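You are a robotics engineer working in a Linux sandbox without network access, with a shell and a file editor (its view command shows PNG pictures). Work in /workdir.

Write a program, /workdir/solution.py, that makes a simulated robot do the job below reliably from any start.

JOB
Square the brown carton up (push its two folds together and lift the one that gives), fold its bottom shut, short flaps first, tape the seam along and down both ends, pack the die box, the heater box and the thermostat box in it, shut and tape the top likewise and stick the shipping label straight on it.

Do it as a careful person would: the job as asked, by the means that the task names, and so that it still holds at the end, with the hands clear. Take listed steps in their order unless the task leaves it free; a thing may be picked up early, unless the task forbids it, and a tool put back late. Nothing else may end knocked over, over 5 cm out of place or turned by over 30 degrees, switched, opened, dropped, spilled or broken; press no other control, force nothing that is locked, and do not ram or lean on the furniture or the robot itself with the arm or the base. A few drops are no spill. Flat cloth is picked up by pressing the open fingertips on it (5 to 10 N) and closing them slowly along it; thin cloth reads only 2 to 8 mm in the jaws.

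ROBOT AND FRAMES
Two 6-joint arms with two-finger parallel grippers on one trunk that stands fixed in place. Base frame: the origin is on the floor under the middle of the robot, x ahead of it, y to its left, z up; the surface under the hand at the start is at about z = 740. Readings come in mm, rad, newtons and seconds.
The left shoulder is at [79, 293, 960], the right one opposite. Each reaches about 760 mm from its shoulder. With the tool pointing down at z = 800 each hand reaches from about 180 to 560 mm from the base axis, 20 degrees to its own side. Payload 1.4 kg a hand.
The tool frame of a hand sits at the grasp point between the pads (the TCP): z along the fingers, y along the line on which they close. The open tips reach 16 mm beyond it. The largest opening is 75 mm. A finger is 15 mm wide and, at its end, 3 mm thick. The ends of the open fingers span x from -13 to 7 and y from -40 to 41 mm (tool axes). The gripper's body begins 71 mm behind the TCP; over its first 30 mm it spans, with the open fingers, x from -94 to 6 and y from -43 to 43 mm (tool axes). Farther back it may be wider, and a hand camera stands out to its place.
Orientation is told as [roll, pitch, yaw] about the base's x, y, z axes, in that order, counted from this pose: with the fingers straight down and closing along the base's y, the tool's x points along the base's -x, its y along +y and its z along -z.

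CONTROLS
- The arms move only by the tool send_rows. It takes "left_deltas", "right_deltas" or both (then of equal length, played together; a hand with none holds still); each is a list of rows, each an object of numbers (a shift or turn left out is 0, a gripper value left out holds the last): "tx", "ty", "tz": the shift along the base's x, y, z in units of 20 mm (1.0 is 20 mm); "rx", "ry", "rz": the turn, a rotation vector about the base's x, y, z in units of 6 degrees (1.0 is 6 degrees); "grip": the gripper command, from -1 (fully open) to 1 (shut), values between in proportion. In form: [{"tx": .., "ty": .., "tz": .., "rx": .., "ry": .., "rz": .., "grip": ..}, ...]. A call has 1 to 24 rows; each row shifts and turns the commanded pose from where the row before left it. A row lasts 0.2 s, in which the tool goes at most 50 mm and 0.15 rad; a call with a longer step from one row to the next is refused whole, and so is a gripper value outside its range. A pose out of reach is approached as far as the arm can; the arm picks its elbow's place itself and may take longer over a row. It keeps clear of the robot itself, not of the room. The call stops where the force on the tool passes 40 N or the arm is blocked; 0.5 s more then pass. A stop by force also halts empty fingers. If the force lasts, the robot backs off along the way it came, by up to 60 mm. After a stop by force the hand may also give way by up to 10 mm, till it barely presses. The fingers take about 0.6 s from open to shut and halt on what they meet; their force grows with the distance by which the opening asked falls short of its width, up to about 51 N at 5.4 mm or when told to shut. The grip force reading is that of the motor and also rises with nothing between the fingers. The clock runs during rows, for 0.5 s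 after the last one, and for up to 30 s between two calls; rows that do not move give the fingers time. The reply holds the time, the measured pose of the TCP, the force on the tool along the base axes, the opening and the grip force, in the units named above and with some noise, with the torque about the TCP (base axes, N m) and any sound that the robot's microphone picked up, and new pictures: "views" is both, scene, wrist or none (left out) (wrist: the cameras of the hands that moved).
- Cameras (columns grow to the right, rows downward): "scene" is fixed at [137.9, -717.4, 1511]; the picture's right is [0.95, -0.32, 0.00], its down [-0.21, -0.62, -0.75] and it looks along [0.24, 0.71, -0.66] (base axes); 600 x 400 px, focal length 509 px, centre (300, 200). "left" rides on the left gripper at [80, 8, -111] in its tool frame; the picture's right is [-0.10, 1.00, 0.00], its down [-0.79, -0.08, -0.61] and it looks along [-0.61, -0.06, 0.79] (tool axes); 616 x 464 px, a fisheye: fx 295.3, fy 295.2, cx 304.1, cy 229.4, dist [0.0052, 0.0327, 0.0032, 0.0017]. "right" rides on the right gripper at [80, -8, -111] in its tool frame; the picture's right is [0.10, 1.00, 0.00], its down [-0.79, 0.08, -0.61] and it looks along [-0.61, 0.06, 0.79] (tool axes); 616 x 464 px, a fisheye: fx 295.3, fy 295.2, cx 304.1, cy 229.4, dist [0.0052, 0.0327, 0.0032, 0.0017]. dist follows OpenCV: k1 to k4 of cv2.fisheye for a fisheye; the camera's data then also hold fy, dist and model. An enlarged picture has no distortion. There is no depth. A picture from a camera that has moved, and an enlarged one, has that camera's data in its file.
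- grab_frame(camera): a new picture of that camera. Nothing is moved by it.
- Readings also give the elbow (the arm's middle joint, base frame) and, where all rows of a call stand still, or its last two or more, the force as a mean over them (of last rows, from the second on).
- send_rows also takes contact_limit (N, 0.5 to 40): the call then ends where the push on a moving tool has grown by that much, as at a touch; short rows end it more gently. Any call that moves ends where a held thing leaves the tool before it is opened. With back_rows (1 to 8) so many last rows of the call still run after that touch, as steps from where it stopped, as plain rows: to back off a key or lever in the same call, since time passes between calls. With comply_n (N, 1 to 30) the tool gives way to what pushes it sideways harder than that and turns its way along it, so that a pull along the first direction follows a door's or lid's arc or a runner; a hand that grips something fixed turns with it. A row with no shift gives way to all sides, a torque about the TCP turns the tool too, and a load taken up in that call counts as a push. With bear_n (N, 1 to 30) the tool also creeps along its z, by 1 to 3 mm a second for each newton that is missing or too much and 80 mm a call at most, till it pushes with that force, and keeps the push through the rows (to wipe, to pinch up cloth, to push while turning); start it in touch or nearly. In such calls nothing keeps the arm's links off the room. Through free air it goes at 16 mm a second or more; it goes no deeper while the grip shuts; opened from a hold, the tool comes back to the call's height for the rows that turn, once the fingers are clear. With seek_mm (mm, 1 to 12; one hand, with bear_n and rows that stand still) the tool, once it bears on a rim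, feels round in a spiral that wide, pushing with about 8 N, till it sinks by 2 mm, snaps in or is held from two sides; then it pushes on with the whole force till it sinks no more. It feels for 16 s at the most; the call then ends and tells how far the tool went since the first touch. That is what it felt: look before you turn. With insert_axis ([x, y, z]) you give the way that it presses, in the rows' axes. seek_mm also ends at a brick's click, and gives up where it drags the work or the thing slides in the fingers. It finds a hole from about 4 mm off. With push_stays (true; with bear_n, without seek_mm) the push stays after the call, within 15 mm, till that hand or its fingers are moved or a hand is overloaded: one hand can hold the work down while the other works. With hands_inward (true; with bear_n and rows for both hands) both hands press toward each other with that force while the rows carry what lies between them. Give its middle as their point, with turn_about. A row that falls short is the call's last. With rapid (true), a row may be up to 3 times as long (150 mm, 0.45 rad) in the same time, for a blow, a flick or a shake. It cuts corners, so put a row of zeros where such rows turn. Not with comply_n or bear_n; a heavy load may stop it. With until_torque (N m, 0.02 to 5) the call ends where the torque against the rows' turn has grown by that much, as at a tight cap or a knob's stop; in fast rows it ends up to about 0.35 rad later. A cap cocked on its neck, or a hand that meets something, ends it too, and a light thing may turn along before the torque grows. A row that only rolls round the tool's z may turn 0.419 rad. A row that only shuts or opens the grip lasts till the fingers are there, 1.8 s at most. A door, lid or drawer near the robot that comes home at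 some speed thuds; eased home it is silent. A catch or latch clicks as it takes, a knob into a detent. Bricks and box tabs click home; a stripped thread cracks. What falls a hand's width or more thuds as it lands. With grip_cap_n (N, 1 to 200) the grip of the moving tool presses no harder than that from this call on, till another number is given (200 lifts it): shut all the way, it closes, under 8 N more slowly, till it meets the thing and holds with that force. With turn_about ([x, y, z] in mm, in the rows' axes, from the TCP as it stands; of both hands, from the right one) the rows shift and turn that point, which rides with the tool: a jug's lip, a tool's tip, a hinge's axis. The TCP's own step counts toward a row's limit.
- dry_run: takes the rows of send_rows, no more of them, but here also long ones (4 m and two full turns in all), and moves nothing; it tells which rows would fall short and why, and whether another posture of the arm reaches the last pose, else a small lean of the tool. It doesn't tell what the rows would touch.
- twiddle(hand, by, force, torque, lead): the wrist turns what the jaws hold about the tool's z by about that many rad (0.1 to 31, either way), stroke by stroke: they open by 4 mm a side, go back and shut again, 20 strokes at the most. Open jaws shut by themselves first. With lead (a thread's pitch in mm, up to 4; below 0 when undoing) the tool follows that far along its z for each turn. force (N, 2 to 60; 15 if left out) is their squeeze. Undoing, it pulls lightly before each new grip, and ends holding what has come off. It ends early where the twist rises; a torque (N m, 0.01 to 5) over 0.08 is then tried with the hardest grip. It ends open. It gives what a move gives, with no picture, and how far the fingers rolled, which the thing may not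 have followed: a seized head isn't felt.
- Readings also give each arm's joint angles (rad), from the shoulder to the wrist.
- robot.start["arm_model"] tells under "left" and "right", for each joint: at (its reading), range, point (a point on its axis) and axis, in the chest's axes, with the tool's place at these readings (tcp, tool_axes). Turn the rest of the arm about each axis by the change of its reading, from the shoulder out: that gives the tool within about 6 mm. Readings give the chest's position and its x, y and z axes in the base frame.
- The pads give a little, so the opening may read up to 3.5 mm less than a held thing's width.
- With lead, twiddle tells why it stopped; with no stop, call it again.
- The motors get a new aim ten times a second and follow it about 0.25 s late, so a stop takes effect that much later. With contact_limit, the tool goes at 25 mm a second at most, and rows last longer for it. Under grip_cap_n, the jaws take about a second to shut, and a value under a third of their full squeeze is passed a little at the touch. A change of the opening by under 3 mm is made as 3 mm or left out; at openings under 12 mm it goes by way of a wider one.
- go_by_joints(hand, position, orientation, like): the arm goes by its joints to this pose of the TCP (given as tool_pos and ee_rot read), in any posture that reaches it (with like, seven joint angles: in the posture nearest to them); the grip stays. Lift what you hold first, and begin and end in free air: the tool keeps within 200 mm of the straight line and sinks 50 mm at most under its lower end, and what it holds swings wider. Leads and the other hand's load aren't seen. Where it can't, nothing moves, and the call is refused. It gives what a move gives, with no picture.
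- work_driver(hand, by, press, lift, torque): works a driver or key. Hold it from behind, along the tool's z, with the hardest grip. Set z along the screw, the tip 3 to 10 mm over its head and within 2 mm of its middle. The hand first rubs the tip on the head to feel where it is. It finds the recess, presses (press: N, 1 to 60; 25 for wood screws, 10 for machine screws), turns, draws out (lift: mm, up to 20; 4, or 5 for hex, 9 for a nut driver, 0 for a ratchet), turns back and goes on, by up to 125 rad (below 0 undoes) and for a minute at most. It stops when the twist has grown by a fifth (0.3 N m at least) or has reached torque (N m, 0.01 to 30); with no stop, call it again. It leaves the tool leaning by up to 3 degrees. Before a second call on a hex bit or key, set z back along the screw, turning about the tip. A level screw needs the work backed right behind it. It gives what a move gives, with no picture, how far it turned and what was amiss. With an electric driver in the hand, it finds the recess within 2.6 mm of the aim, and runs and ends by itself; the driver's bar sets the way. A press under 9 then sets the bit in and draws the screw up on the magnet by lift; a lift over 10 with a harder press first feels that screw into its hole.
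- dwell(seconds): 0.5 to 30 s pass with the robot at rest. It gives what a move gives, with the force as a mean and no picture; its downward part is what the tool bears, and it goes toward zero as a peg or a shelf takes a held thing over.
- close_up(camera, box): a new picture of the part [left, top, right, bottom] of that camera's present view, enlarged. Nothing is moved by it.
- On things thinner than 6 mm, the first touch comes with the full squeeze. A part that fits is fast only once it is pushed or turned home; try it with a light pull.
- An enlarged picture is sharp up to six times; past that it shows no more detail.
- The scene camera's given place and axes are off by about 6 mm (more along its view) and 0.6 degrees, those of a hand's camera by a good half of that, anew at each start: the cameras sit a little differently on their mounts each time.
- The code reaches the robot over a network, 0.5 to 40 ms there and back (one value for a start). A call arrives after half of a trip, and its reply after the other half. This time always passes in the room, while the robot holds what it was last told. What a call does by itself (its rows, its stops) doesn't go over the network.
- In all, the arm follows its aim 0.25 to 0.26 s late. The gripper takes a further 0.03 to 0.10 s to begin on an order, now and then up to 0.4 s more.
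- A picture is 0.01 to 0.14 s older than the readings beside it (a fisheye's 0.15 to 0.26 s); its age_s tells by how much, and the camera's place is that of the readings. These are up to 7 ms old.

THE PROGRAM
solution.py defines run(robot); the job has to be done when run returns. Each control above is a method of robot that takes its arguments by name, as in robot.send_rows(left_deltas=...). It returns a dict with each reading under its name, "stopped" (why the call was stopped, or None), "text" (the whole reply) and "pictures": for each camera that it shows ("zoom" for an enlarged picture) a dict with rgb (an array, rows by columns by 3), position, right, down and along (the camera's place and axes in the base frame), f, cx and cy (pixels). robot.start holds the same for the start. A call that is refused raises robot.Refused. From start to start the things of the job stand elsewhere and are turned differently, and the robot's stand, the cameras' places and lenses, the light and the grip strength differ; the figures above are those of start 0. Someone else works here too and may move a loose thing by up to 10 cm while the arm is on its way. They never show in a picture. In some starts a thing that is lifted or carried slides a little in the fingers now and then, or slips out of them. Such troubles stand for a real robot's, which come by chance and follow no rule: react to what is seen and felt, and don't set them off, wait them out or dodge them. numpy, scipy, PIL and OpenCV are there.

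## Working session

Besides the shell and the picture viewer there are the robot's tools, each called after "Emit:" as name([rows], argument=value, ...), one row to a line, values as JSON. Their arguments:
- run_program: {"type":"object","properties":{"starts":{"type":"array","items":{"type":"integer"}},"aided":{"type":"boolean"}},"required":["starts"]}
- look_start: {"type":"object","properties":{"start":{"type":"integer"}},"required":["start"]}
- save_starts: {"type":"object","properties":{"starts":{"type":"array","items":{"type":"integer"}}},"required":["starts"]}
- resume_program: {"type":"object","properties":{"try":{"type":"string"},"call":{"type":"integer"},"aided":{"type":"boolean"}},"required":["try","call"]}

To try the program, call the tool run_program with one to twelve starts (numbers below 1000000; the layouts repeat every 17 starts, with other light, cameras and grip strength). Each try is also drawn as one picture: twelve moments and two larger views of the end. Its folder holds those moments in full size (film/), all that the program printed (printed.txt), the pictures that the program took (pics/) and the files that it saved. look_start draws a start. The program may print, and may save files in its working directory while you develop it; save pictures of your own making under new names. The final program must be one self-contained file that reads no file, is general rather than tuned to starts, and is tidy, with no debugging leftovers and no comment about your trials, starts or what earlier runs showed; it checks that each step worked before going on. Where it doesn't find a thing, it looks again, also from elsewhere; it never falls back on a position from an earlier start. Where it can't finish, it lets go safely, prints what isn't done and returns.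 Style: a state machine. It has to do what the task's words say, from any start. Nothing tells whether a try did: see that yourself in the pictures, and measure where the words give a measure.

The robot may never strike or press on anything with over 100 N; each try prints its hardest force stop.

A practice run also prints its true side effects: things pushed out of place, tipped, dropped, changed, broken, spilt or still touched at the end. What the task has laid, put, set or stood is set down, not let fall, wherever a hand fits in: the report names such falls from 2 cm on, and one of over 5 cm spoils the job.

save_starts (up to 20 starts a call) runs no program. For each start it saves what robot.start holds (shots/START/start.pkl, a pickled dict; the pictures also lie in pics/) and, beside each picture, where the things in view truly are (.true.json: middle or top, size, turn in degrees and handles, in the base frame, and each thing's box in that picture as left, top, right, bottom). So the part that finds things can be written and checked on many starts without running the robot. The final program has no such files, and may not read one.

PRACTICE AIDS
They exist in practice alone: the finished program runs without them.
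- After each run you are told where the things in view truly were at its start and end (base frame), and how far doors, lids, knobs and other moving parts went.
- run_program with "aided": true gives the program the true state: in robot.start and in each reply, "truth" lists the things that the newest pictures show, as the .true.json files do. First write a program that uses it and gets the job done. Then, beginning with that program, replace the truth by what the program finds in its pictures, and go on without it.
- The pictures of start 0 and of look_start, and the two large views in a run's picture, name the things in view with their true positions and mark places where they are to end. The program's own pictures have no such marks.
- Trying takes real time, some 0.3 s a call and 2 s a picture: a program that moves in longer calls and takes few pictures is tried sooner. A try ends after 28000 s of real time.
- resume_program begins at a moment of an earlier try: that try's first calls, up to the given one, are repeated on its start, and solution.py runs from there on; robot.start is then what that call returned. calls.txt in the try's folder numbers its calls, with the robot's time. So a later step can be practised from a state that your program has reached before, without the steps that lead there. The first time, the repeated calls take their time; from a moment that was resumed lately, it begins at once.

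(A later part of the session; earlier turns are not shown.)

View /tmp/m.png

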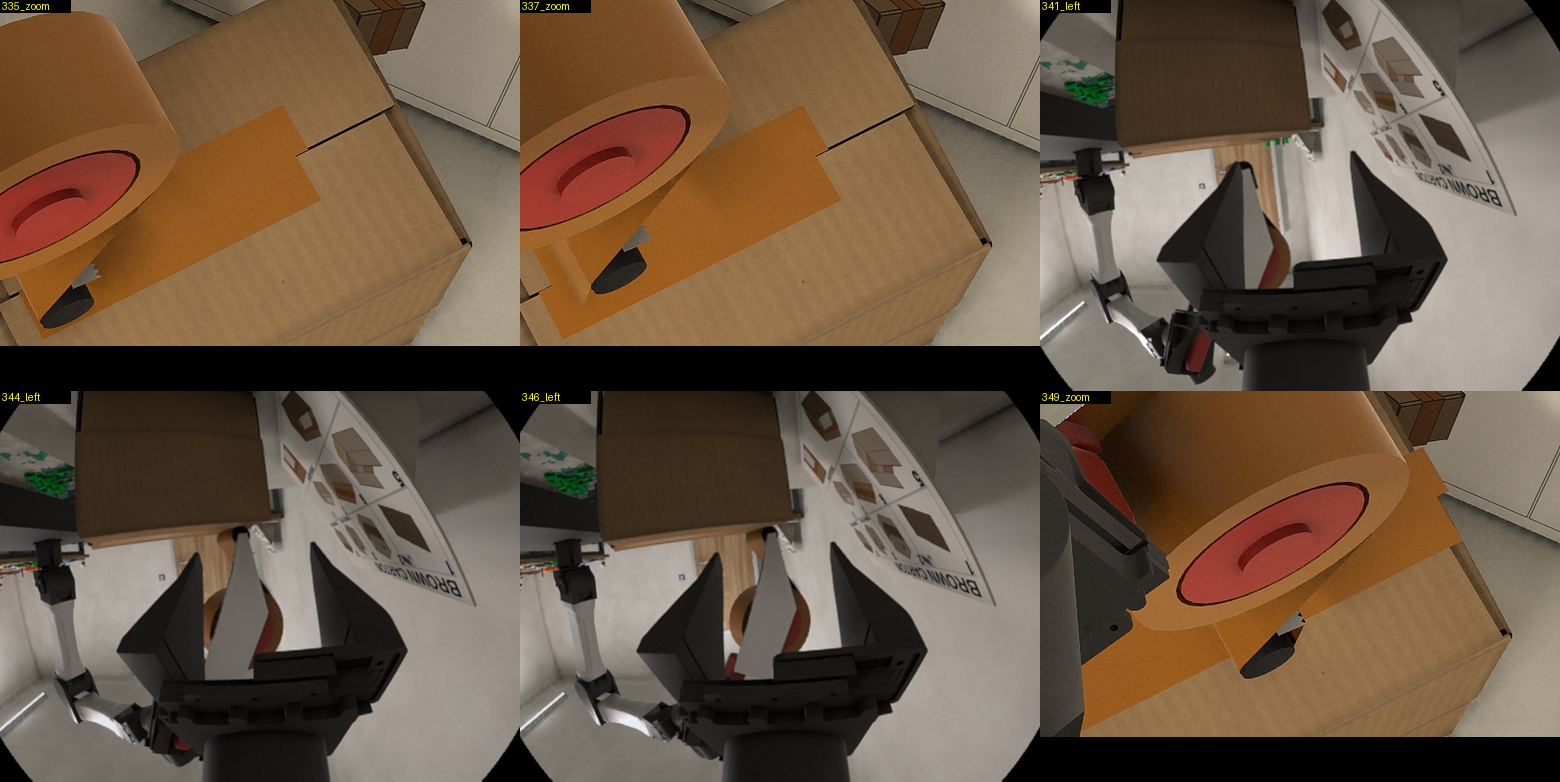

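```bash
cd /workdir; ls; ls dev tools
```

```text
__pycache__
dev
mk.sh
pics
runs
shots
solution.py
start0
tools
dev:
base.py
cam.py
dbg.py
e1.py
e10.py
e11.py
e12.py
e12_stood.py
e13.py
e14.py
e15.py
e16.py
e17.py
e18.py
e19.py
e2.py
e20.py
e21.py
e22.py
e23.py
e3.py
e4.py
e5.py
e6.py
e7.py
e8.py
e9.py
kin.py
lib.py

tools:
aik.py
crop.py
env.py
mont.py
```

```bash
cd /workdir; cat dev/base.py dev/kin.py dev/cam.py dev/dbg.py
```

```text
import math
import numpy as np
import cv2
from scipy.spatial.transform import Rotation

EX, EY, EZ = np.eye(3)
DOWN = np.diag([-1.0, 1.0, -1.0])
HANDS = ('left', 'right')
TABLE = 740.0
TIP = 16.0


def V(*values):
    return np.array(values, float)


def unit(v):
    return np.asarray(v, float)/np.linalg.norm(v)


def norm(v):
    return float(np.linalg.norm(v))


def exp_rot(v):
    return cv2.Rodrigues(np.asarray(v, float))[0]


def log_rot(R):
    v = V(R[2, 1] - R[1, 2], R[0, 2] - R[2, 0], R[1, 0] - R[0, 1])/2
    s, c = norm(v), (R[0, 0] + R[1, 1] + R[2, 2] - 1)/2
    if c < -0.95:
        return Rotation.from_matrix(R).as_rotvec()
    return v if s < 1e-9 else v*(math.atan2(s, c)/s)


def rot(axis, degrees):
    return exp_rot(unit(axis)*math.radians(degrees))


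def rz(degrees):
    return rot(EZ, degrees)


def sind(a):
    return math.sin(math.radians(a))


def cosd(a):
    return math.cos(math.radians(a))


def heading(v):
    return math.degrees(math.atan2(v[1], v[0]))


def wrap(a, period=360.0):
    return (a + period/2) % period - period/2


def frame(z, y=None, x=None):
    """Tool axes from the fingers' direction and a wish for the y or the x axis."""
    z = unit(z)
    x = unit(np.cross(y, z)) if y is not None else unit(np.asarray(x, float) - z*np.dot(x, z))
    return np.column_stack([x, np.cross(z, x), z])


class Trouble(Exception):
    """A step did not work."""
class Arm:
    """Kinematics of one arm, and what it takes to make its soft joints arrive."""
    JOINTS = [0, 1, 3, 4, 5, 6]
    STIFFNESS = V(80, 80, 80, 10, 10, 10)
    FRICTION = V(6, 24, 20, 24, 14, 14)*1e-3

    def __init__(self, model, chest):
        self.at = V(*model['at'])[self.JOINTS]
        self.range = np.array(model['range'])[self.JOINTS]
        self.points = np.array(model['point'])[self.JOINTS] + chest
        self.axes = np.array([unit(model['axis'][j]) for j in self.JOINTS])
        self.tcp = V(*model['tcp']) + chest
        u, _, vt = np.linalg.svd(np.array(model['tool_axes']).T)
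        self.tool = u @ vt
        self.base = self.points[0]
        self.lag = {1: self.FRICTION.copy(), -1: -self.FRICTION}
        self.side = np.zeros(6)
        self.q = self.at.copy()
        self.sent = self.fk(self.q)[:2]
        self.effort = np.zeros(6)
        self.load = None

    def fk(self, q):
        R, t = np.eye(3), np.zeros(3)
        points, axes = np.empty((6, 3)), np.empty((6, 3))
        for i in range(6):
            points[i], axes[i] = R @ self.points[i] + t, R @ self.axes[i]
            R = R @ exp_rot(self.axes[i]*(q[i] - self.at[i]))
            t = points[i] - R @ self.points[i]
        return R @ self.tcp + t, R @ self.tool, points, axes

    @staticmethod
    def levers(point, points, axes):
        d = point - points
        return axes[:, [1, 2, 0]]*d[:, [2, 0, 1]] - axes[:, [2, 0, 1]]*d[:, [1, 2, 0]]

    def ik(self, p, R, q=None, margin=0.04, steps=30):
        """Joint angles nearest to q for this pose, and how far (mm) they miss it."""
        q = np.array(self.at if q is None else q)
        low, high = self.range[:, 0] + margin, self.range[:, 1] - margin
        for _ in range(steps):
            at, axes_now, points, axes = self.fk(q)
            e = np.concatenate([(p - at)/150, log_rot(R @ axes_now.T)])
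            if norm(e) < 5e-4:
                break
            J = np.vstack([self.levers(at, points, axes).T/150, axes.T])
            dq = J.T @ np.linalg.solve(J @ J.T + 2e-3*np.eye(6), e)
            held = ((q <= low) & (dq < 0)) | ((q >= high) & (dq > 0))
            if held.any():
                J[:, held] = 0
                dq = J.T @ np.linalg.solve(J @ J.T + 2e-2*np.eye(6), e)
            q = np.clip(q + dq*min(1.0, 0.4/(np.abs(dq).max() + 1e-9)), low, high)
        return q, 150*norm(e)

    def bend(self, q, force, point):
        """How far the joints must be wound up to exert this force at a point (tool axes)."""
        p, R, points, axes = self.fk(q)
        torque = self.levers(p + R @ point, points, axes) @ force/1000
        if self.load is not None:
            weight, centre = self.load
            torque = torque + self.levers(p + R @ centre, points, axes)[:, 2]*weight/1000
        return torque/self.STIFFNESS

    def aim(self, q, effort):
        """The pose to command so that the joints come to q."""
        self.side = np.clip(self.side + (q - self.q)/0.004, -1, 1)
        self.q, self.effort = q, effort
        share = (self.side + 1)/2
        lag = share*self.lag[1] + (1 - share)*self.lag[-1]
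        return self.fk(np.clip(q + lag + effort + getattr(self,'bias',0), self.range[:, 0] + 0.004, self.range[:, 1] - 0.004))[:2]


class Goal:
    """Where a point of the tool is to go, with the tool's axes, the grip and the push there."""

    def __init__(self, at=None, R=None, grip=None, push=None, point=(0, 0, TIP), q=None):
        self.at, self.R, self.grip, self.q = at, R, grip, q
        self.push = np.zeros(3) if push is None else np.asarray(push, float)
        self.point = np.asarray(point, float)


class Rig:
    """Both arms: turns goals into rows and keeps the readings."""

    def __init__(self, robot):
        self.robot = robot
        self.now = robot.start
        chest = V(*robot.start['chest position'])
        self.arm = {h: Arm(robot.start['arm_model'][h], chest) for h in HANDS}
        for h in HANDS:
            self.take_over(h)

    def call(self, name, **arguments):
        reply = getattr(self.robot, name)(**arguments)
        if 'left_tool_pos' in reply:
            self.now = reply
        return reply

    def pose(self, h):
        return V(*self.now[h + '_tool_pos']), Rotation.from_euler('xyz', self.now[h + '_ee_rot']).as_matrix() @ DOWN

    def where(self, h, point=(0, 0, TIP)):
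        p, R = self.pose(h)
        return p + R @ V(*point)

    def wanted(self, h, point=(0, 0, TIP)):
        p, R = self.arm[h].fk(self.arm[h].q)[:2]
        return p + R @ V(*point), R

    def joints(self, h):
        return self.arm[h].ik(*self.pose(h), V(*self.now[h + '_joint angles'])[Arm.JOINTS], margin=-0.2, steps=3)[0]

    def gap(self, h):
        return self.now[h + '_finger_gap']

    def take_over(self, h):
        """Goes on from the measured pose, as the robot does after a stop."""
        arm = self.arm[h]
        arm.q, arm.sent, arm.side, arm.effort = self.joints(h), self.pose(h), np.zeros(6), np.zeros(6)

    def leg(self, h, goal, speed, turn):
        """Number of rows to a goal, and the joints as a function of the share of the way."""
        arm = self.arm[h]
        q0 = arm.q
        p0, R0 = self.wanted(h, goal.point)
        if goal.q is not None:
            p, R = arm.fk(goal.q)[:2]
            far = max(norm(p + R @ goal.point - p0)/speed, math.degrees(np.abs(goal.q - q0).max())/turn)
            return far/0.2, lambda s: q0 + s*(goal.q - q0)
        shift = np.zeros(3) if goal.at is None else goal.at - p0
        swing = np.zeros(3) if goal.R is None else log_rot(goal.R @ R0.T)

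        def joints(s):
            R = exp_rot(s*swing) @ R0
            q, miss = arm.ik(p0 + s*shift - R @ goal.point, R, arm.q)
            self.miss = max(self.miss, miss)
            return q
        return max(norm(shift)/speed, math.degrees(norm(swing))/turn)/0.2, joints

    def move(self, speed=200, turn=40, hold=0, settle=0, **ways):
        """Moves the named hands through their goals, in step; False if the robot stopped."""
        ways = {h: w if isinstance(w, list) else [w] for h, w in ways.items() if w}
        rows = {h: [] for h in ways}
        self.miss = 0.0
        for k in range(max(map(len, ways.values()))):
            goals = {h: w[min(k, len(w) - 1)] for h, w in ways.items()}
            legs = {h: self.leg(h, g, speed, turn) for h, g in goals.items()}
            count = max(1, math.ceil(max(leg[0] for leg in legs.values()) - 0.05))
            effort = {h: self.arm[h].effort for h in ways}
            for i in range(1, count + 1):
                aims = {}
                for h, g in goals.items():
                    arm, s = self.arm[h], i/count
                    q = legs[h][1](s)
                    aims[h] = arm.aim(q, (1 - s)*effort[h] + s*arm.bend(q, g.push, g.point))
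                self.add_rows(rows, aims, {h: g.grip for h, g in goals.items()})
        for h in rows:
            rows[h] += [{'tx': 0.0}]*hold
        if not self.send(rows):
            return False
        if settle:
            self.settle(list(ways), settle)
        return True

    def add_rows(self, rows, aims, grips):
        steps = {h: np.concatenate([(p - self.arm[h].sent[0])/20, np.degrees(log_rot(R @ self.arm[h].sent[1].T))/6])
                 for h, (p, R) in aims.items()}
        parts = math.ceil(max(max(norm(s[:3])/2.48, norm(s[3:])/1.42, 1e-6) for s in steps.values()))
        for h, step in steps.items():
            row = dict(zip(('tx', 'ty', 'tz', 'rx', 'ry', 'rz'), map(float, step/parts)))
            if grips.get(h) is not None:
                row['grip'] = float(grips[h])
            rows[h] += [row]*parts
            self.arm[h].sent = aims[h]

    def send(self, rows):
        for i in range(0, len(next(iter(rows.values()))), 24):
            reply = self.call('send_rows', **{h + '_deltas': r[i:i + 24] for h, r in rows.items()})
            if reply['stopped'] or 'out of reach' in reply['text']:
                for h in rows:
                    self.take_over(h)
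                return False
        return True

    def settle(self, hands, within=1.5):
        """In free air: learns the joints' lag from what is left over, and makes up for it."""
        for _ in range(3):
            aims = {}
            for h in hands:
                arm = self.arm[h]
                q, there = arm.q, self.joints(h)
                error = q - there
                for side in (1, -1):
                    arm.lag[side] = arm.lag[side] + np.where(arm.side*side > 0.95, np.clip(error, -0.02, 0.02), 0)*0.8
                    arm.lag[side] = np.clip(arm.lag[side], side*arm.FRICTION - 0.03, side*arm.FRICTION + 0.03)
                if norm(self.where(h) - self.wanted(h)[0]) > within:
                    arm.side = np.where(np.abs(error) > 0.002, np.sign(error), arm.side*0.5)
                    aims[h] = arm.aim(q, arm.effort)
            if not aims:
                return
            rows = {h: [] for h in aims}
            self.add_rows(rows, aims, {})
            self.send(rows)
            hands = list(aims)
def project(pic, P):
    """Pixels of base-frame points."""
    d = np.asarray(P, float) - pic['position']
    x, y, z = d @ pic['right'], d @ pic['down'], d @ pic['along']
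    if pic.get('model') == 'fisheye':
        r = np.hypot(x, y) + 1e-9
        t = np.arctan2(r, z); k = pic['dist']
        s = t*(1 + k[0]*t**2 + k[1]*t**4 + k[2]*t**6 + k[3]*t**8)/r
        return np.stack([pic['cx'] + pic['f']*x*s, pic['cy'] + pic['fy']*y*s], -1)
    z = np.maximum(z, 1e-3)
    return np.stack([pic['cx'] + pic['f']*x/z, pic['cy'] + pic['f']*y/z], -1)

def rays(pic, uv):
    uv = np.asarray(uv, float)
    x = (uv[..., 0]-pic['cx'])/pic['f']; y = (uv[..., 1]-pic['cy'])/pic.get('fy', pic['f'])
    z = np.ones_like(x)
    if pic.get('model') == 'fisheye':
        r = np.hypot(x, y) + 1e-9; t = r.copy(); k = pic['dist']
        for _ in range(8):
            t = t - (t*(1 + k[0]*t**2 + k[1]*t**4 + k[2]*t**6 + k[3]*t**8) - r)/(1 + 3*k[0]*t**2 + 5*k[1]*t**4 + 7*k[2]*t**6 + 9*k[3]*t**8)
        x, y, z = x*np.sin(t)/r, y*np.sin(t)/r, np.cos(t)
    d = x[..., None]*pic['right'] + y[..., None]*pic['down'] + z[..., None]*pic['along']
    return d/np.linalg.norm(d, axis=-1, keepdims=True)

def on_plane(pic, uv, z):
    d = rays(pic, uv)
    return pic['position'] + d*((z - pic['position'][2])/d[..., 2])[..., None]

def rectify(pic, origin, ax, ay, nx, ny, step, img=None):
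    """Picture of the plane origin + i*step*ax + j*step*ay."""
    i, j = np.meshgrid(np.arange(nx), np.arange(ny))
    P = origin + step*(i[..., None]*ax + j[..., None]*ay)
    uv = (project(pic, P) - 0.5).astype(np.float32)
    return cv2.remap(pic['rgb'] if img is None else img, uv[..., 0], uv[..., 1], cv2.INTER_LINEAR)
np.set_printoptions(precision=1, suppress=True, linewidth=200)
class Dev(Rig):
    def __init__(s, robot):
        s.T = {}; s.newest = []; s.n = 0
        s.note(robot.start); Rig.__init__(s, robot)
    def note(s, r):
        if r.get('truth'):
            s.newest = r['truth']
            for t in r['truth']: s.T[t['name'].replace('brown carton ', '')] = t
    def call(s, name, **kw):
        s.n += 1
        r = Rig.call(s, name, **kw); s.note(r)
        if r.get('stopped'): print(f'[{s.n}] STOPPED', r['stopped'])
        extra = [l for l in r['text'].split('\n') if not l.startswith(('left_','right_','clock','chest','left joints','right joints','stopped','truth','stops so far'))]
        if extra and name=='send_rows': print(f'[{s.n}] TEXT', extra)
        return r
    def move(s, **kw):
        ok = Rig.move(s, **kw)
        if s.miss > 3: print(f'[{s.n}] IK MISS {s.miss:.0f}')
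        return ok
    def show(s, tag='', hands=HANDS):
        o = f"[{s.n}] {tag} t={s.now['clock']:.0f}"
        for h in hands:
            p, R = s.pose(h); pc, Rc = s.wanted(h)
            o += f" | {h[0]} {s.where(h)} e{s.where(h)-pc} r{np.degrees(norm(log_rot(R@Rc.T))):.1f} F{V(*s.now[h+'_contact_force']).round()} g{s.gap(h):.1f}"
        print(o)
    def pic(s, cam):
        return s.call('grab_frame', camera=cam)['pictures'][cam]
    def zoom(s, cam, box):
        w, h = (600, 400) if cam == 'scene' else (616, 464)
        return s.call('close_up', camera=cam, box=[int(v) for v in np.clip(box, 0, [w, h, w, h])])['pictures']['zoom']
def cstate(b, tag='', cam=None, walls=False):
    if cam: b.pic(cam)
    T = b.T; o = []
    names = {t['name'].replace('brown carton ', '') for t in b.newest}
    if 'brown carton' in names: t = T['brown carton']; o.append(f"C{t['centre']} yaw{t['yaw']} tilt{t['tilt']}")
    if 'inside' in names and 'brown carton' not in names: t = T['inside']; o.append(f"in{t['top']} yaw{t['yaw']}")
    for n in sorted(names):
        t = T[n]
        if 'now' in t and (not walls or 'wall' in n): o.append(''.join(w[0] if w!='back' else 'k' for w in n.split()[:2])+f"={t['now']:.0f}")
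    print(f'[{b.n}]', tag, ' '.join(o))
import pickle, base64
RESUME = None
def checkpoint(b, name, S):
    d = dict(n=b.n, T=b.T, newest=b.newest, now={k: v for k, v in b.now.items() if k not in ('pictures',)}, arms={h: b.arm[h].__dict__ for h in HANDS}, S=S, name=name)
    pickle.dump(d, open(f'ck_{name}.pkl', 'wb'))
    print(f'== CK {name} call {b.n}')
def stages(robot, *fs):
    S = {}; skip = None
    if RESUME:
        d = pickle.loads(base64.b64decode(RESUME))
        b = Dev.__new__(Dev); b.robot = robot; b.n = d['n']; b.T = d['T']; b.newest = d['newest']; b.now = d['now']; b.arm = {}
        for h in HANDS:
            a = Arm.__new__(Arm); a.__dict__.update(d['arms'][h]); b.arm[h] = a
        S = d['S']; skip = d['name']
        names = [f.__name__ for f in fs]
        if skip in names: fs = fs[names.index(skip)+1:]
    else:
        b = Dev(robot)
    for f in fs:
        f(b, S); checkpoint(b, f.__name__, S)
def cfull(b, tag='', cam='scene'):
    if cam: b.pic(cam)
    o=[]
    for t in b.newest:
        n=t['name'].replace('brown carton ','')
        if 'carton' in t['name'] and n!='inside':
            o.append((''.join(w[0] if w!='back' else 'k' for w in n.split()[:2]))+str([int(x) for x in t['centre']]).replace(' ','')+(f"={t['now']:.0f}" if 'now' in t else f"y{t['yaw']:.0f}t{t['tilt']}"))
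    print(f'[{b.n}]',tag,' '.join(sorted(o)))
```

```bash
cd /workdir; cat dev/lib.py; cat mk.sh
```

```text
def carton(b):
    c = b.T['brown carton']; C = V(*c['centre']); C[2]=740
    return C, rz(c['yaw'])@EX, rz(c['yaw'])@EY, c['yaw']
def drag(b, C1, yaw1):
    C,u,v,yaw=carton(b)
    def pts(s,out,z,F=0):
        c=C+s*(C1-C); y=yaw+s*(yaw1-yaw); uu=rz(y)@EX; R=rz(y+90)@DOWN; vv=rz(y)@EY
        return Goal(c-(104+out[0])*uu+z[0]*EZ,rot(vv,-10)@R,1,push=F*uu), Goal(c+(244+out[1])*uu+z[1]*EZ,rot(vv,10)@R,1,push=-F*uu)
    def go(ps,**kw): b.move(left=[p[0] for p in ps],right=[p[1] for p in ps],**kw)
    go([pts(0,(10,10),(80,80)),pts(0,(10,10),(25,25))],settle=2)
    go([pts(0,(10,10),(-4,-4))],speed=60); b.show('down')
    z=V(*[b.where(h)[2]-740 for h in HANDS])
    go([pts(0,(10,10),z),pts(0,(-10,-10),z)],speed=30); b.show('touch')
    o=((C-104*u-b.where('left'))@u,(b.where('right')-C-244*u)@u); print(o)
    go([pts(0,o,z,3),pts(0,o,z,6)],speed=40); b.show('squeezed')
    go([pts(0,o,z+18,6)]+[pts(s,o,z+18,6) for s in (0.33,0.67,1)],speed=60); b.show('carried'); cstate(b,cam='scene',walls=True)
    go([pts(1,o,z+4,6),pts(1,o,z+4),pts(1,(10,10),z+6),pts(1,(12,12),(40,40))],speed=60); cstate(b,f'want {C1} {yaw1}',cam='scene',walls=True)
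def square(b, top=100, h=8, F=16):
    C,u,v,yaw=carton(b)
    R0 = rz(yaw+90)@DOWN
    RL = rot(v,-28)@R0; RR = rot(v,25)@R0
    L = C - 100*u; Rr = C + 240*u
    b.move(left=Goal(L-12*u+25*EZ,RL,1), right=Goal(Rr+18*u+25*EZ,RR,1),settle=2)
    b.move(left=Goal(L-12*u-4*EZ), right=Goal(Rr+18*u-4*EZ),speed=60); b.show('down')
    zr=b.where('right')[2]+0.32*b.now['right_contact_force'][2]
    dn=-7*EZ; Rr[2]=zr+h
    b.move(left=Goal(push=dn), right=Goal(Rr+12*u),speed=40); b.settle(['right'],0.7); b.show('near')
    L=b.where('left'); Rr=L+346*u; Rr[2]=zr+h
    b.move(right=Goal(Rr-18*u),speed=25); b.show('touch')
    P0=b.where('right'); print('span',(P0-b.where('left'))@u)
    if (P0-b.where('left'))@u<336: raise Trouble('over')
    b.move(left=[Goal(push=(F-4)*u*k/4+dn) for k in (1,2,3,4)], right=[Goal(P0,push=-F*u*k/4) for k in (1.5,2,3,4)],speed=50); b.show('push')
    H = P0-140*(cosd(2)*u+sind(2)*EZ)
    for a,F in ((8,16),(15,16),(25,12),(40,4),(55,2),(70,2),(85,2),(top,2)):
        P = H+140*(cosd(a)*u+sind(a)*EZ); d=unit(P-L)
        b.move(left=Goal(R=rot(v,-max(28,a-60))@R0,push=max(0,F-4)*d+dn), right=Goal(P,rot(v,25+min(a,40)*0.3)@R0,push=-F*d),speed=60)
        if a in (8,15,25,55,85,top): b.show(f'a{a} chord {norm(b.where("right")-b.where("left")):.1f}'); cstate(b,cam='scene',walls=True)
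        if a==25 and b.T['left wall']['now']<10: raise Trouble('flat')
    return C,u,v,H,L
def chuck(a,x0,be=-30):
    return frame(cosd(be)*a-sind(be)*x0,x=cosd(be)*x0+sind(be)*a)
HEEL=(-7,0,16)
TCP=(0,0,0)
def standing(b):
    F,K,L,R=[V(*b.T[n]['centre']) for n in ('brown carton','back wall','left wall','right wall')]
    O=(L+R)/2; u=unit((R-L)*V(1,1,0)); v=np.cross(EZ,u)
    return O,u,v
def tilted(u,v,lat,pitch):
    # fingers closing along u; lat>0: pointing toward +u; pitch>0: pointing toward +v
    z=unit(-EZ+math.tan(math.radians(lat))*u+math.tan(math.radians(pitch))*v)
    return frame(z,y=-u)
def boxpose(b):
    O,_,_=standing(b); u=rz(b.T['brown carton']['yaw'])@EX
    return O,u,np.cross(EZ,u)
def poke(b,h,P,n,lat,pitch=15):
    # fingers closing along n, pointing toward n by lat, and away from the shoulder by pitch
    r=unit((P-b.arm[h].base)*V(1,1,0)); w=np.cross(EZ,n); w=w if w@r>0 else -w
    z=unit(-EZ+math.tan(math.radians(lat))*n+math.tan(math.radians(pitch))*w)
    return frame(z,y=np.cross(EZ,w))
def swing(b,O1,yaw1,dz=20,F=6):
    b.pic('scene'); O,u,v=boxpose(b); yaw=heading(u); O1=V(O1[0],O1[1],O[2])
    def pts(s,out,z,F=0):
        c=O+s*(O1-O)+z*EZ; uu=rz(yaw+s*(yaw1-yaw))@EX; vv=np.cross(EZ,uu)
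        return Goal(c-(106+out)*uu,tilted(uu,vv,30,10),1,push=F*uu), Goal(c+(106+out)*uu,tilted(uu,vv,-28,22),1,push=-F*uu)
    def go(ps,**kw): b.move(left=[p[0] for p in ps],right=[p[1] for p in ps],**kw)
    go([pts(0,25,110),pts(0,20,dz)],settle=2)
    go([pts(0,0,dz,2),pts(0,0,dz,F)],speed=40); b.show('squeezed')
    go([pts(0,0,dz+12,F)]+[pts(s,0,dz+12,F) for s in (0.33,0.67,1)],speed=60,turn=25); b.show('carried'); cstate(b,cam='scene',walls=True)
    go([pts(1,0,dz-1,F),pts(1,0,dz-1),pts(1,20,dz),pts(1,25,110)],speed=80); cstate(b,f'want {O1} {yaw1}',cam='scene',walls=True)
LO=np.array([-2.583,-1.536,0.035,-1.536,0.035,-2.059]); HI=np.array([3.019,2.059,3.054,1.536,3.107,2.059])
def aik(h,p,R):
    s=1 if h=='left' else -1
    x,z=R[:,0],R[:,2]
    W=p-166.35*z-44*x
    base=V(60,300*s,960)
    az=math.atan2(W[1]-base[1],W[0]-base[0]); r=V(math.cos(az),math.sin(az),0); l=V(-r[1],r[0],0)
    q5=math.acos(np.clip(-s*(z@l),-1,1)); P=math.atan2(z@r,z[2])
    if P<-1.0: P+=2*math.pi
    d=math.sin(P)*r+math.cos(P)*EZ; k=math.cos(P)*r-math.sin(P)*EZ
    w4=W-74*d; a=(w4-base)@r-20; b=w4[2]-base[2]
    L1,L2,off=264.0,math.hypot(60,245),math.atan2(60,245)
    c=(a*a+b*b-L1*L1-L2*L2)/(2*L1*L2)
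    e=math.acos(np.clip(c,-1,1))
    q2=math.atan2(a,b)-math.atan2(L2*math.sin(e),L1+L2*math.cos(e)); q3=e+off
    q6=-s*math.atan2(np.cross(k,x)@z,k@x)
    q=V(-s*az,q2,q3,P-q2-q3,q5,q6)
    m=np.degrees(np.minimum(q-LO,HI-q)); 
    m[2]=min(m[2],math.degrees(e)-15) if c<1 else -(math.hypot(a,b)-L1-L2)-15
    return q,m.min()
def poke(b,h,Ps,n,lat,want=15):
    r=unit((Ps[0]-b.arm[h].base)*V(1,1,0)); w=np.cross(EZ,n); w=w if w@r>0 else -w
    best=None
    for pitch in range(5,50,5):
        R=frame(unit(-EZ+math.tan(math.radians(lat))*n+math.tan(math.radians(pitch))*w),y=np.cross(EZ,w))
        m=min(aik(h,P-TIP*R[:,2],R)[1] for P in Ps)
        if best is None or m>best[0]: best=(m,R,pitch)
        if m>=want and pitch>=15: break
    print('poke',h,best[2],round(best[0]))
    return best[1]
def gunR(n,t,phi):
    u=cosd(phi)*n+sind(phi)*t; v=sind(phi)*n-cosd(phi)*t
    return np.column_stack([u,v,np.cross(u,v)])
GP=V(-62,-19,-4); GAM=33
RG=rot(EY,-GAM)@rz(180)@DOWN
ROLLER=RG.T@(V(141,-50,0)-GP)
def gstate(b):
    g=b.T.get('red tape gun'); print('   gun',g and {k:v for k,v in g.items() if k not in('name','box')}, [x['name'] for x in b.newest if 'tape' in x['name']])
def look(b,p,w=90):
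    if not hasattr(b,'sc'): b.sc=b.pic('scene')
    uv=project(b.sc,p); b.zoom('scene',[uv[0]-w,uv[1]-w*2/3,uv[0]+w,uv[1]+w*2/3])
def learn(b,h,gain=0.8,rigid=None,point=(0,0,TIP)):
    arm=b.arm[h]; q=arm.q; err=q-b.joints(h)
    if rigid is not None:
        p,R,pts,ax=arm.fk(q); J=arm.levers(p+R@V(*point),pts,ax).T
        w=(J.T@rigid)/arm.STIFFNESS
        err=err-w*(rigid@J@err)/(rigid@J@w)
    arm.bias=getattr(arm,'bias',np.zeros(6))+gain*err
def troller(b):
    g=b.T['red tape gun']; c=V(*g['centre']); d=unit(V(*g['handles'][0])-c)
    tl=g['tilt']; w=None
    w0=rz(g['yaw']-90)@EX; w=unit(sind(tl)*w0+cosd(tl)*EZ); w=unit(w-d*(w@d))
    u=rot(w,-11.5)@(-d); v=np.cross(w,u)
    return c+141*u-50*v
#!/bin/bash
# usage: [CK=runs/NNN/ck_x.pkl] ./mk.sh a b c
cd /workdir
: > solution.py
for f in "$@"; do cat dev/$f.py >> solution.py; done
if [ -n "$CK" ]; then f=$(ls $CK); echo "RESUME = '$(base64 -w0 $f)'" >> solution.py; python3 -c "import pickle,sys;d=pickle.load(open('$f','rb'));print('$f','call',d['n'])"; fi
python3 -m py_compile solution.py
```

```bash
cd /workdir; cat dev/e19.py dev/e20.py dev/e23.py
```

```text
def longs(b,S): pass
def gunup(b,S):
    b.pic('scene'); g=b.T['red tape gun']; gstate(b); c=V(*g['centre']); G=rz(g['yaw']); S['gun0']=(c,g['yaw'])
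    P=c+G@GP
    b.move(left=Goal(V(330,100,1000),rot(EY,-30)@DOWN),right=[Goal(V(360,-330,1000),rot(EY,-20)@DOWN,-0.4),Goal(P+90*EZ,G@DOWN,-0.4,point=TCP)],settle=3)
    b.move(right=Goal(P,point=TCP),speed=100,settle=2)
    b.move(right=Goal(grip=1),hold=4); b.show('grip',['right'])
    G2=rz(58); P2=c+G2@GP
    b.arm['right'].load=(4.5,DOWN.T@(V(30,0,0)-GP))
    b.move(right=[Goal(P+20*EZ,point=TCP),Goal(P2+20*EZ,G2@DOWN,point=TCP),Goal(P2,point=TCP)],speed=80,turn=25); b.show('turned',['right'])
    b.arm['right'].load=None
    b.move(right=Goal(grip=-0.4,point=TCP),hold=3)
    b.move(right=[Goal(P2+90*EZ,point=TCP),Goal(R=rz(-32)@DOWN,point=TCP),Goal(R=rz(-122)@DOWN,point=TCP)],turn=60)
    b.pic('scene'); g=b.T['red tape gun']; gstate(b); c=V(*g['centre']); G=rz(g['yaw']); P=c+G@GP; R=G@RG
    b.move(right=Goal(P-60*R[:,2],R,point=TCP),settle=3)
    b.move(right=Goal(P,point=TCP),speed=80,settle=2)
    b.move(right=Goal(grip=1),hold=4); b.show('grip',['right']); b.pic('right')
    b.arm['right'].load=(4.5,RG.T@(V(30,0,0)-GP))
    b.move(right=Goal(P+200*EZ,point=TCP),speed=120); b.show('lift',['right']); b.pic('scene'); gstate(b)
def held(b,S):
    O,u,v=boxpose(b); T=O+53*EZ; t=-u
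    R=frame(u-EZ,y=v)
    p=T-150*t+40*EZ; Rr=gunR(-EZ,t,-45)@RG
    q,m=aik('right',p-Rr@ROLLER,Rr); print('margin',m,np.degrees(q),np.degrees(b.arm['right'].q))
    b.move(right=Goal(q=q,point=ROLLER),turn=25,speed=150); b.pic('scene'); gstate(b); print(b.where('right',ROLLER),p)
    b.move(left=Goal(T+72*t+75*EZ,R,-0.75),settle=2); b.show('over')
    b.move(left=[Goal(T+72*t+40*EZ,push=-3*EZ),Goal(T+72*t+20*EZ,push=-12*EZ),Goal(T+72*t+3*EZ,push=-18*EZ)],speed=50); b.show('pressed'); cstate(b,cam='scene')
def taped(b,S):
    O,u,v=boxpose(b); T=O+53*EZ; t=-u; S['T']=T; S['t']=t
    def go(a,z,push=None,phi=-45,**kw):
        b.move(right=Goal(T+a*t+z*EZ,gunR(-EZ,t,phi)@RG,push=push,point=ROLLER),**kw)
        d=b.where('right',ROLLER)-T
        print(f'[{b.n}] want',a,z,'roller',V(d@t,d@v,d[2]),'F',b.now['right_contact_force'],'T',b.now['right_ft_torque'])
    go(-145,-55,settle=2); look(b,T-100*t-20*EZ); gstate(b)
    go(-116,-55,4*t,speed=30,hold=3); look(b,T-100*t-20*EZ); gstate(b); cstate(b)
    go(-116,-25,4*t,speed=30); look(b,T-100*t-20*EZ); gstate(b)
    go(-116,0,4*t,speed=30)
    go(-113,9,3*t-3*EZ,speed=30)
    go(-104,12,-5*EZ,speed=30); look(b,T-100*t-20*EZ)
    go(-50,12,-6*EZ,speed=30); look(b,T-60*t-20*EZ); gstate(b); cstate(b,cam='scene'); b.pic('left'); b.pic('right')
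def run(robot): stages(robot,longs,gunup,held,taped)
def gunup(b,S): pass
def held(b,S):
    b.arm['right'].load=(3.0,RG.T@(V(30,0,0)-GP))
    O,u,v=boxpose(b); T=O+53*EZ; t=-u
    R=frame(sind(35)*u-cosd(35)*EZ,y=v)
    b.move(left=Goal(T+60*t+70*EZ,R,-0.85),settle=2); b.show('over')
    for z,F in ((38,0.5),(28,2),(18,4),(9,6),(3,7),(2,7)):
        b.move(left=Goal(T+60*t+z*EZ,push=-F*EZ),speed=50); b.show('press',['left']); cstate(b,cam='scene'); learn(b,'left')
    b.move(left=Goal(push=-12*EZ),hold=2); b.show('firm',['left']); cstate(b,cam='scene')
def taped(b,S):
    O,u,v=boxpose(b); T=O+53*EZ; t=-u; S['T']=T; S['t']=t
    p=T-160*t+40*EZ; Rr=gunR(-EZ,t,-15)@RG
    q,m=aik('right',p-Rr@ROLLER,Rr); print('margin',m)
    b.move(right=Goal(q=q,point=ROLLER),turn=25,speed=150); print(b.where('right',ROLLER),p)
    def go(a,z,push=None,phi=-15,**kw):
        ok=b.move(right=Goal(T+a*t+z*EZ,gunR(-EZ,t,phi)@RG,push=push,point=ROLLER),**kw)
        d=b.where('right',ROLLER)-T
        print(f'[{b.n}] want',a,z,'roller',V(d@t,d@v,d[2]),'F',b.now['right_contact_force'],'T',b.now['right_ft_torque'])
        if not ok: raise Trouble('stop')
    go(-150,-50); learn(b,'right'); go(-135,-50); look(b,T-100*t-20*EZ); gstate(b)
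    go(-116,-50,3*t,speed=30,hold=3); look(b,T-100*t-20*EZ); gstate(b); cstate(b)
    go(-116,-25,3*t,speed=30); look(b,T-100*t-20*EZ); gstate(b)
    go(-116,0,3*t,speed=30)
    go(-113,9,2*t-2*EZ,speed=30)
    go(-104,12,-5*EZ,speed=30); look(b,T-100*t-20*EZ)
    go(-60,12,-6*EZ,speed=30); look(b,T-80*t-20*EZ); gstate(b); cstate(b,cam='scene'); b.pic('right')
def run(robot): stages(robot,gunup,held,taped)
def rest(b,S): pass
def rules(b,S):
    O,u,v=boxpose(b); T=O+53*EZ; t=-u
    def go(a,z,push=None,phi=-15,see=0,fix=None,lat=0,**kw):
        ok=b.move(right=Goal(T+a*t+z*EZ+lat*v,gunR(-EZ,t,phi)@RG,push=push,point=ROLLER),**kw)
        d=b.where('right',ROLLER)-T; R=b.pose('right')[1]@(gunR(-EZ,t,phi)@RG).T; r=np.degrees(log_rot(R))
        o=f'[{b.n}] want {a} {z} {phi} roller {V(d@t,d@v,d[2])} rot {V(r@t,r@v,r[2])} F {V(*b.now["right_contact_force"]).round()}'
        if see:
            if see==1: b.pic('left')
            else: look(b,T-40*t-20*EZ,75)
            if 'red tape gun' in [x['name'] for x in b.newest]: d=troller(b)-T; o+=f' true {V(d@t,d@v,d[2])}'
        print(o)
        if fix is not None: learn(b,'right',rigid=None if np.isscalar(fix) else fix,point=ROLLER)
        if not ok: raise Trouble('stop')
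    go(70,40,phi=-30,speed=40,fix=0,see=2)
    go(60,70,phi=-30,speed=40,fix=0,see=2)
    b.move(left=Goal(T-20*t+170*v+30*EZ,frame(sind(60)*unit(u*0.6-v)-cosd(60)*EZ,y=unit(u+0.6*v))),speed=100)
    go(-40,40,phi=-30,speed=80,fix=0); go(-40,22,phi=-30,speed=80,fix=0,see=1)
    go(-40,12,-6*EZ,phi=-30,speed=30,fix=EZ)
    go(-70,12,-6*EZ,phi=-30,speed=30,fix=EZ,see=1)
    go(-98,12,-6*EZ,phi=-30,speed=30,fix=EZ,see=1)
    go(-98,45,phi=-30,speed=40); go(0,60,phi=-30,speed=80,see=2)
def run(robot): stages(robot,rest,rules)
```

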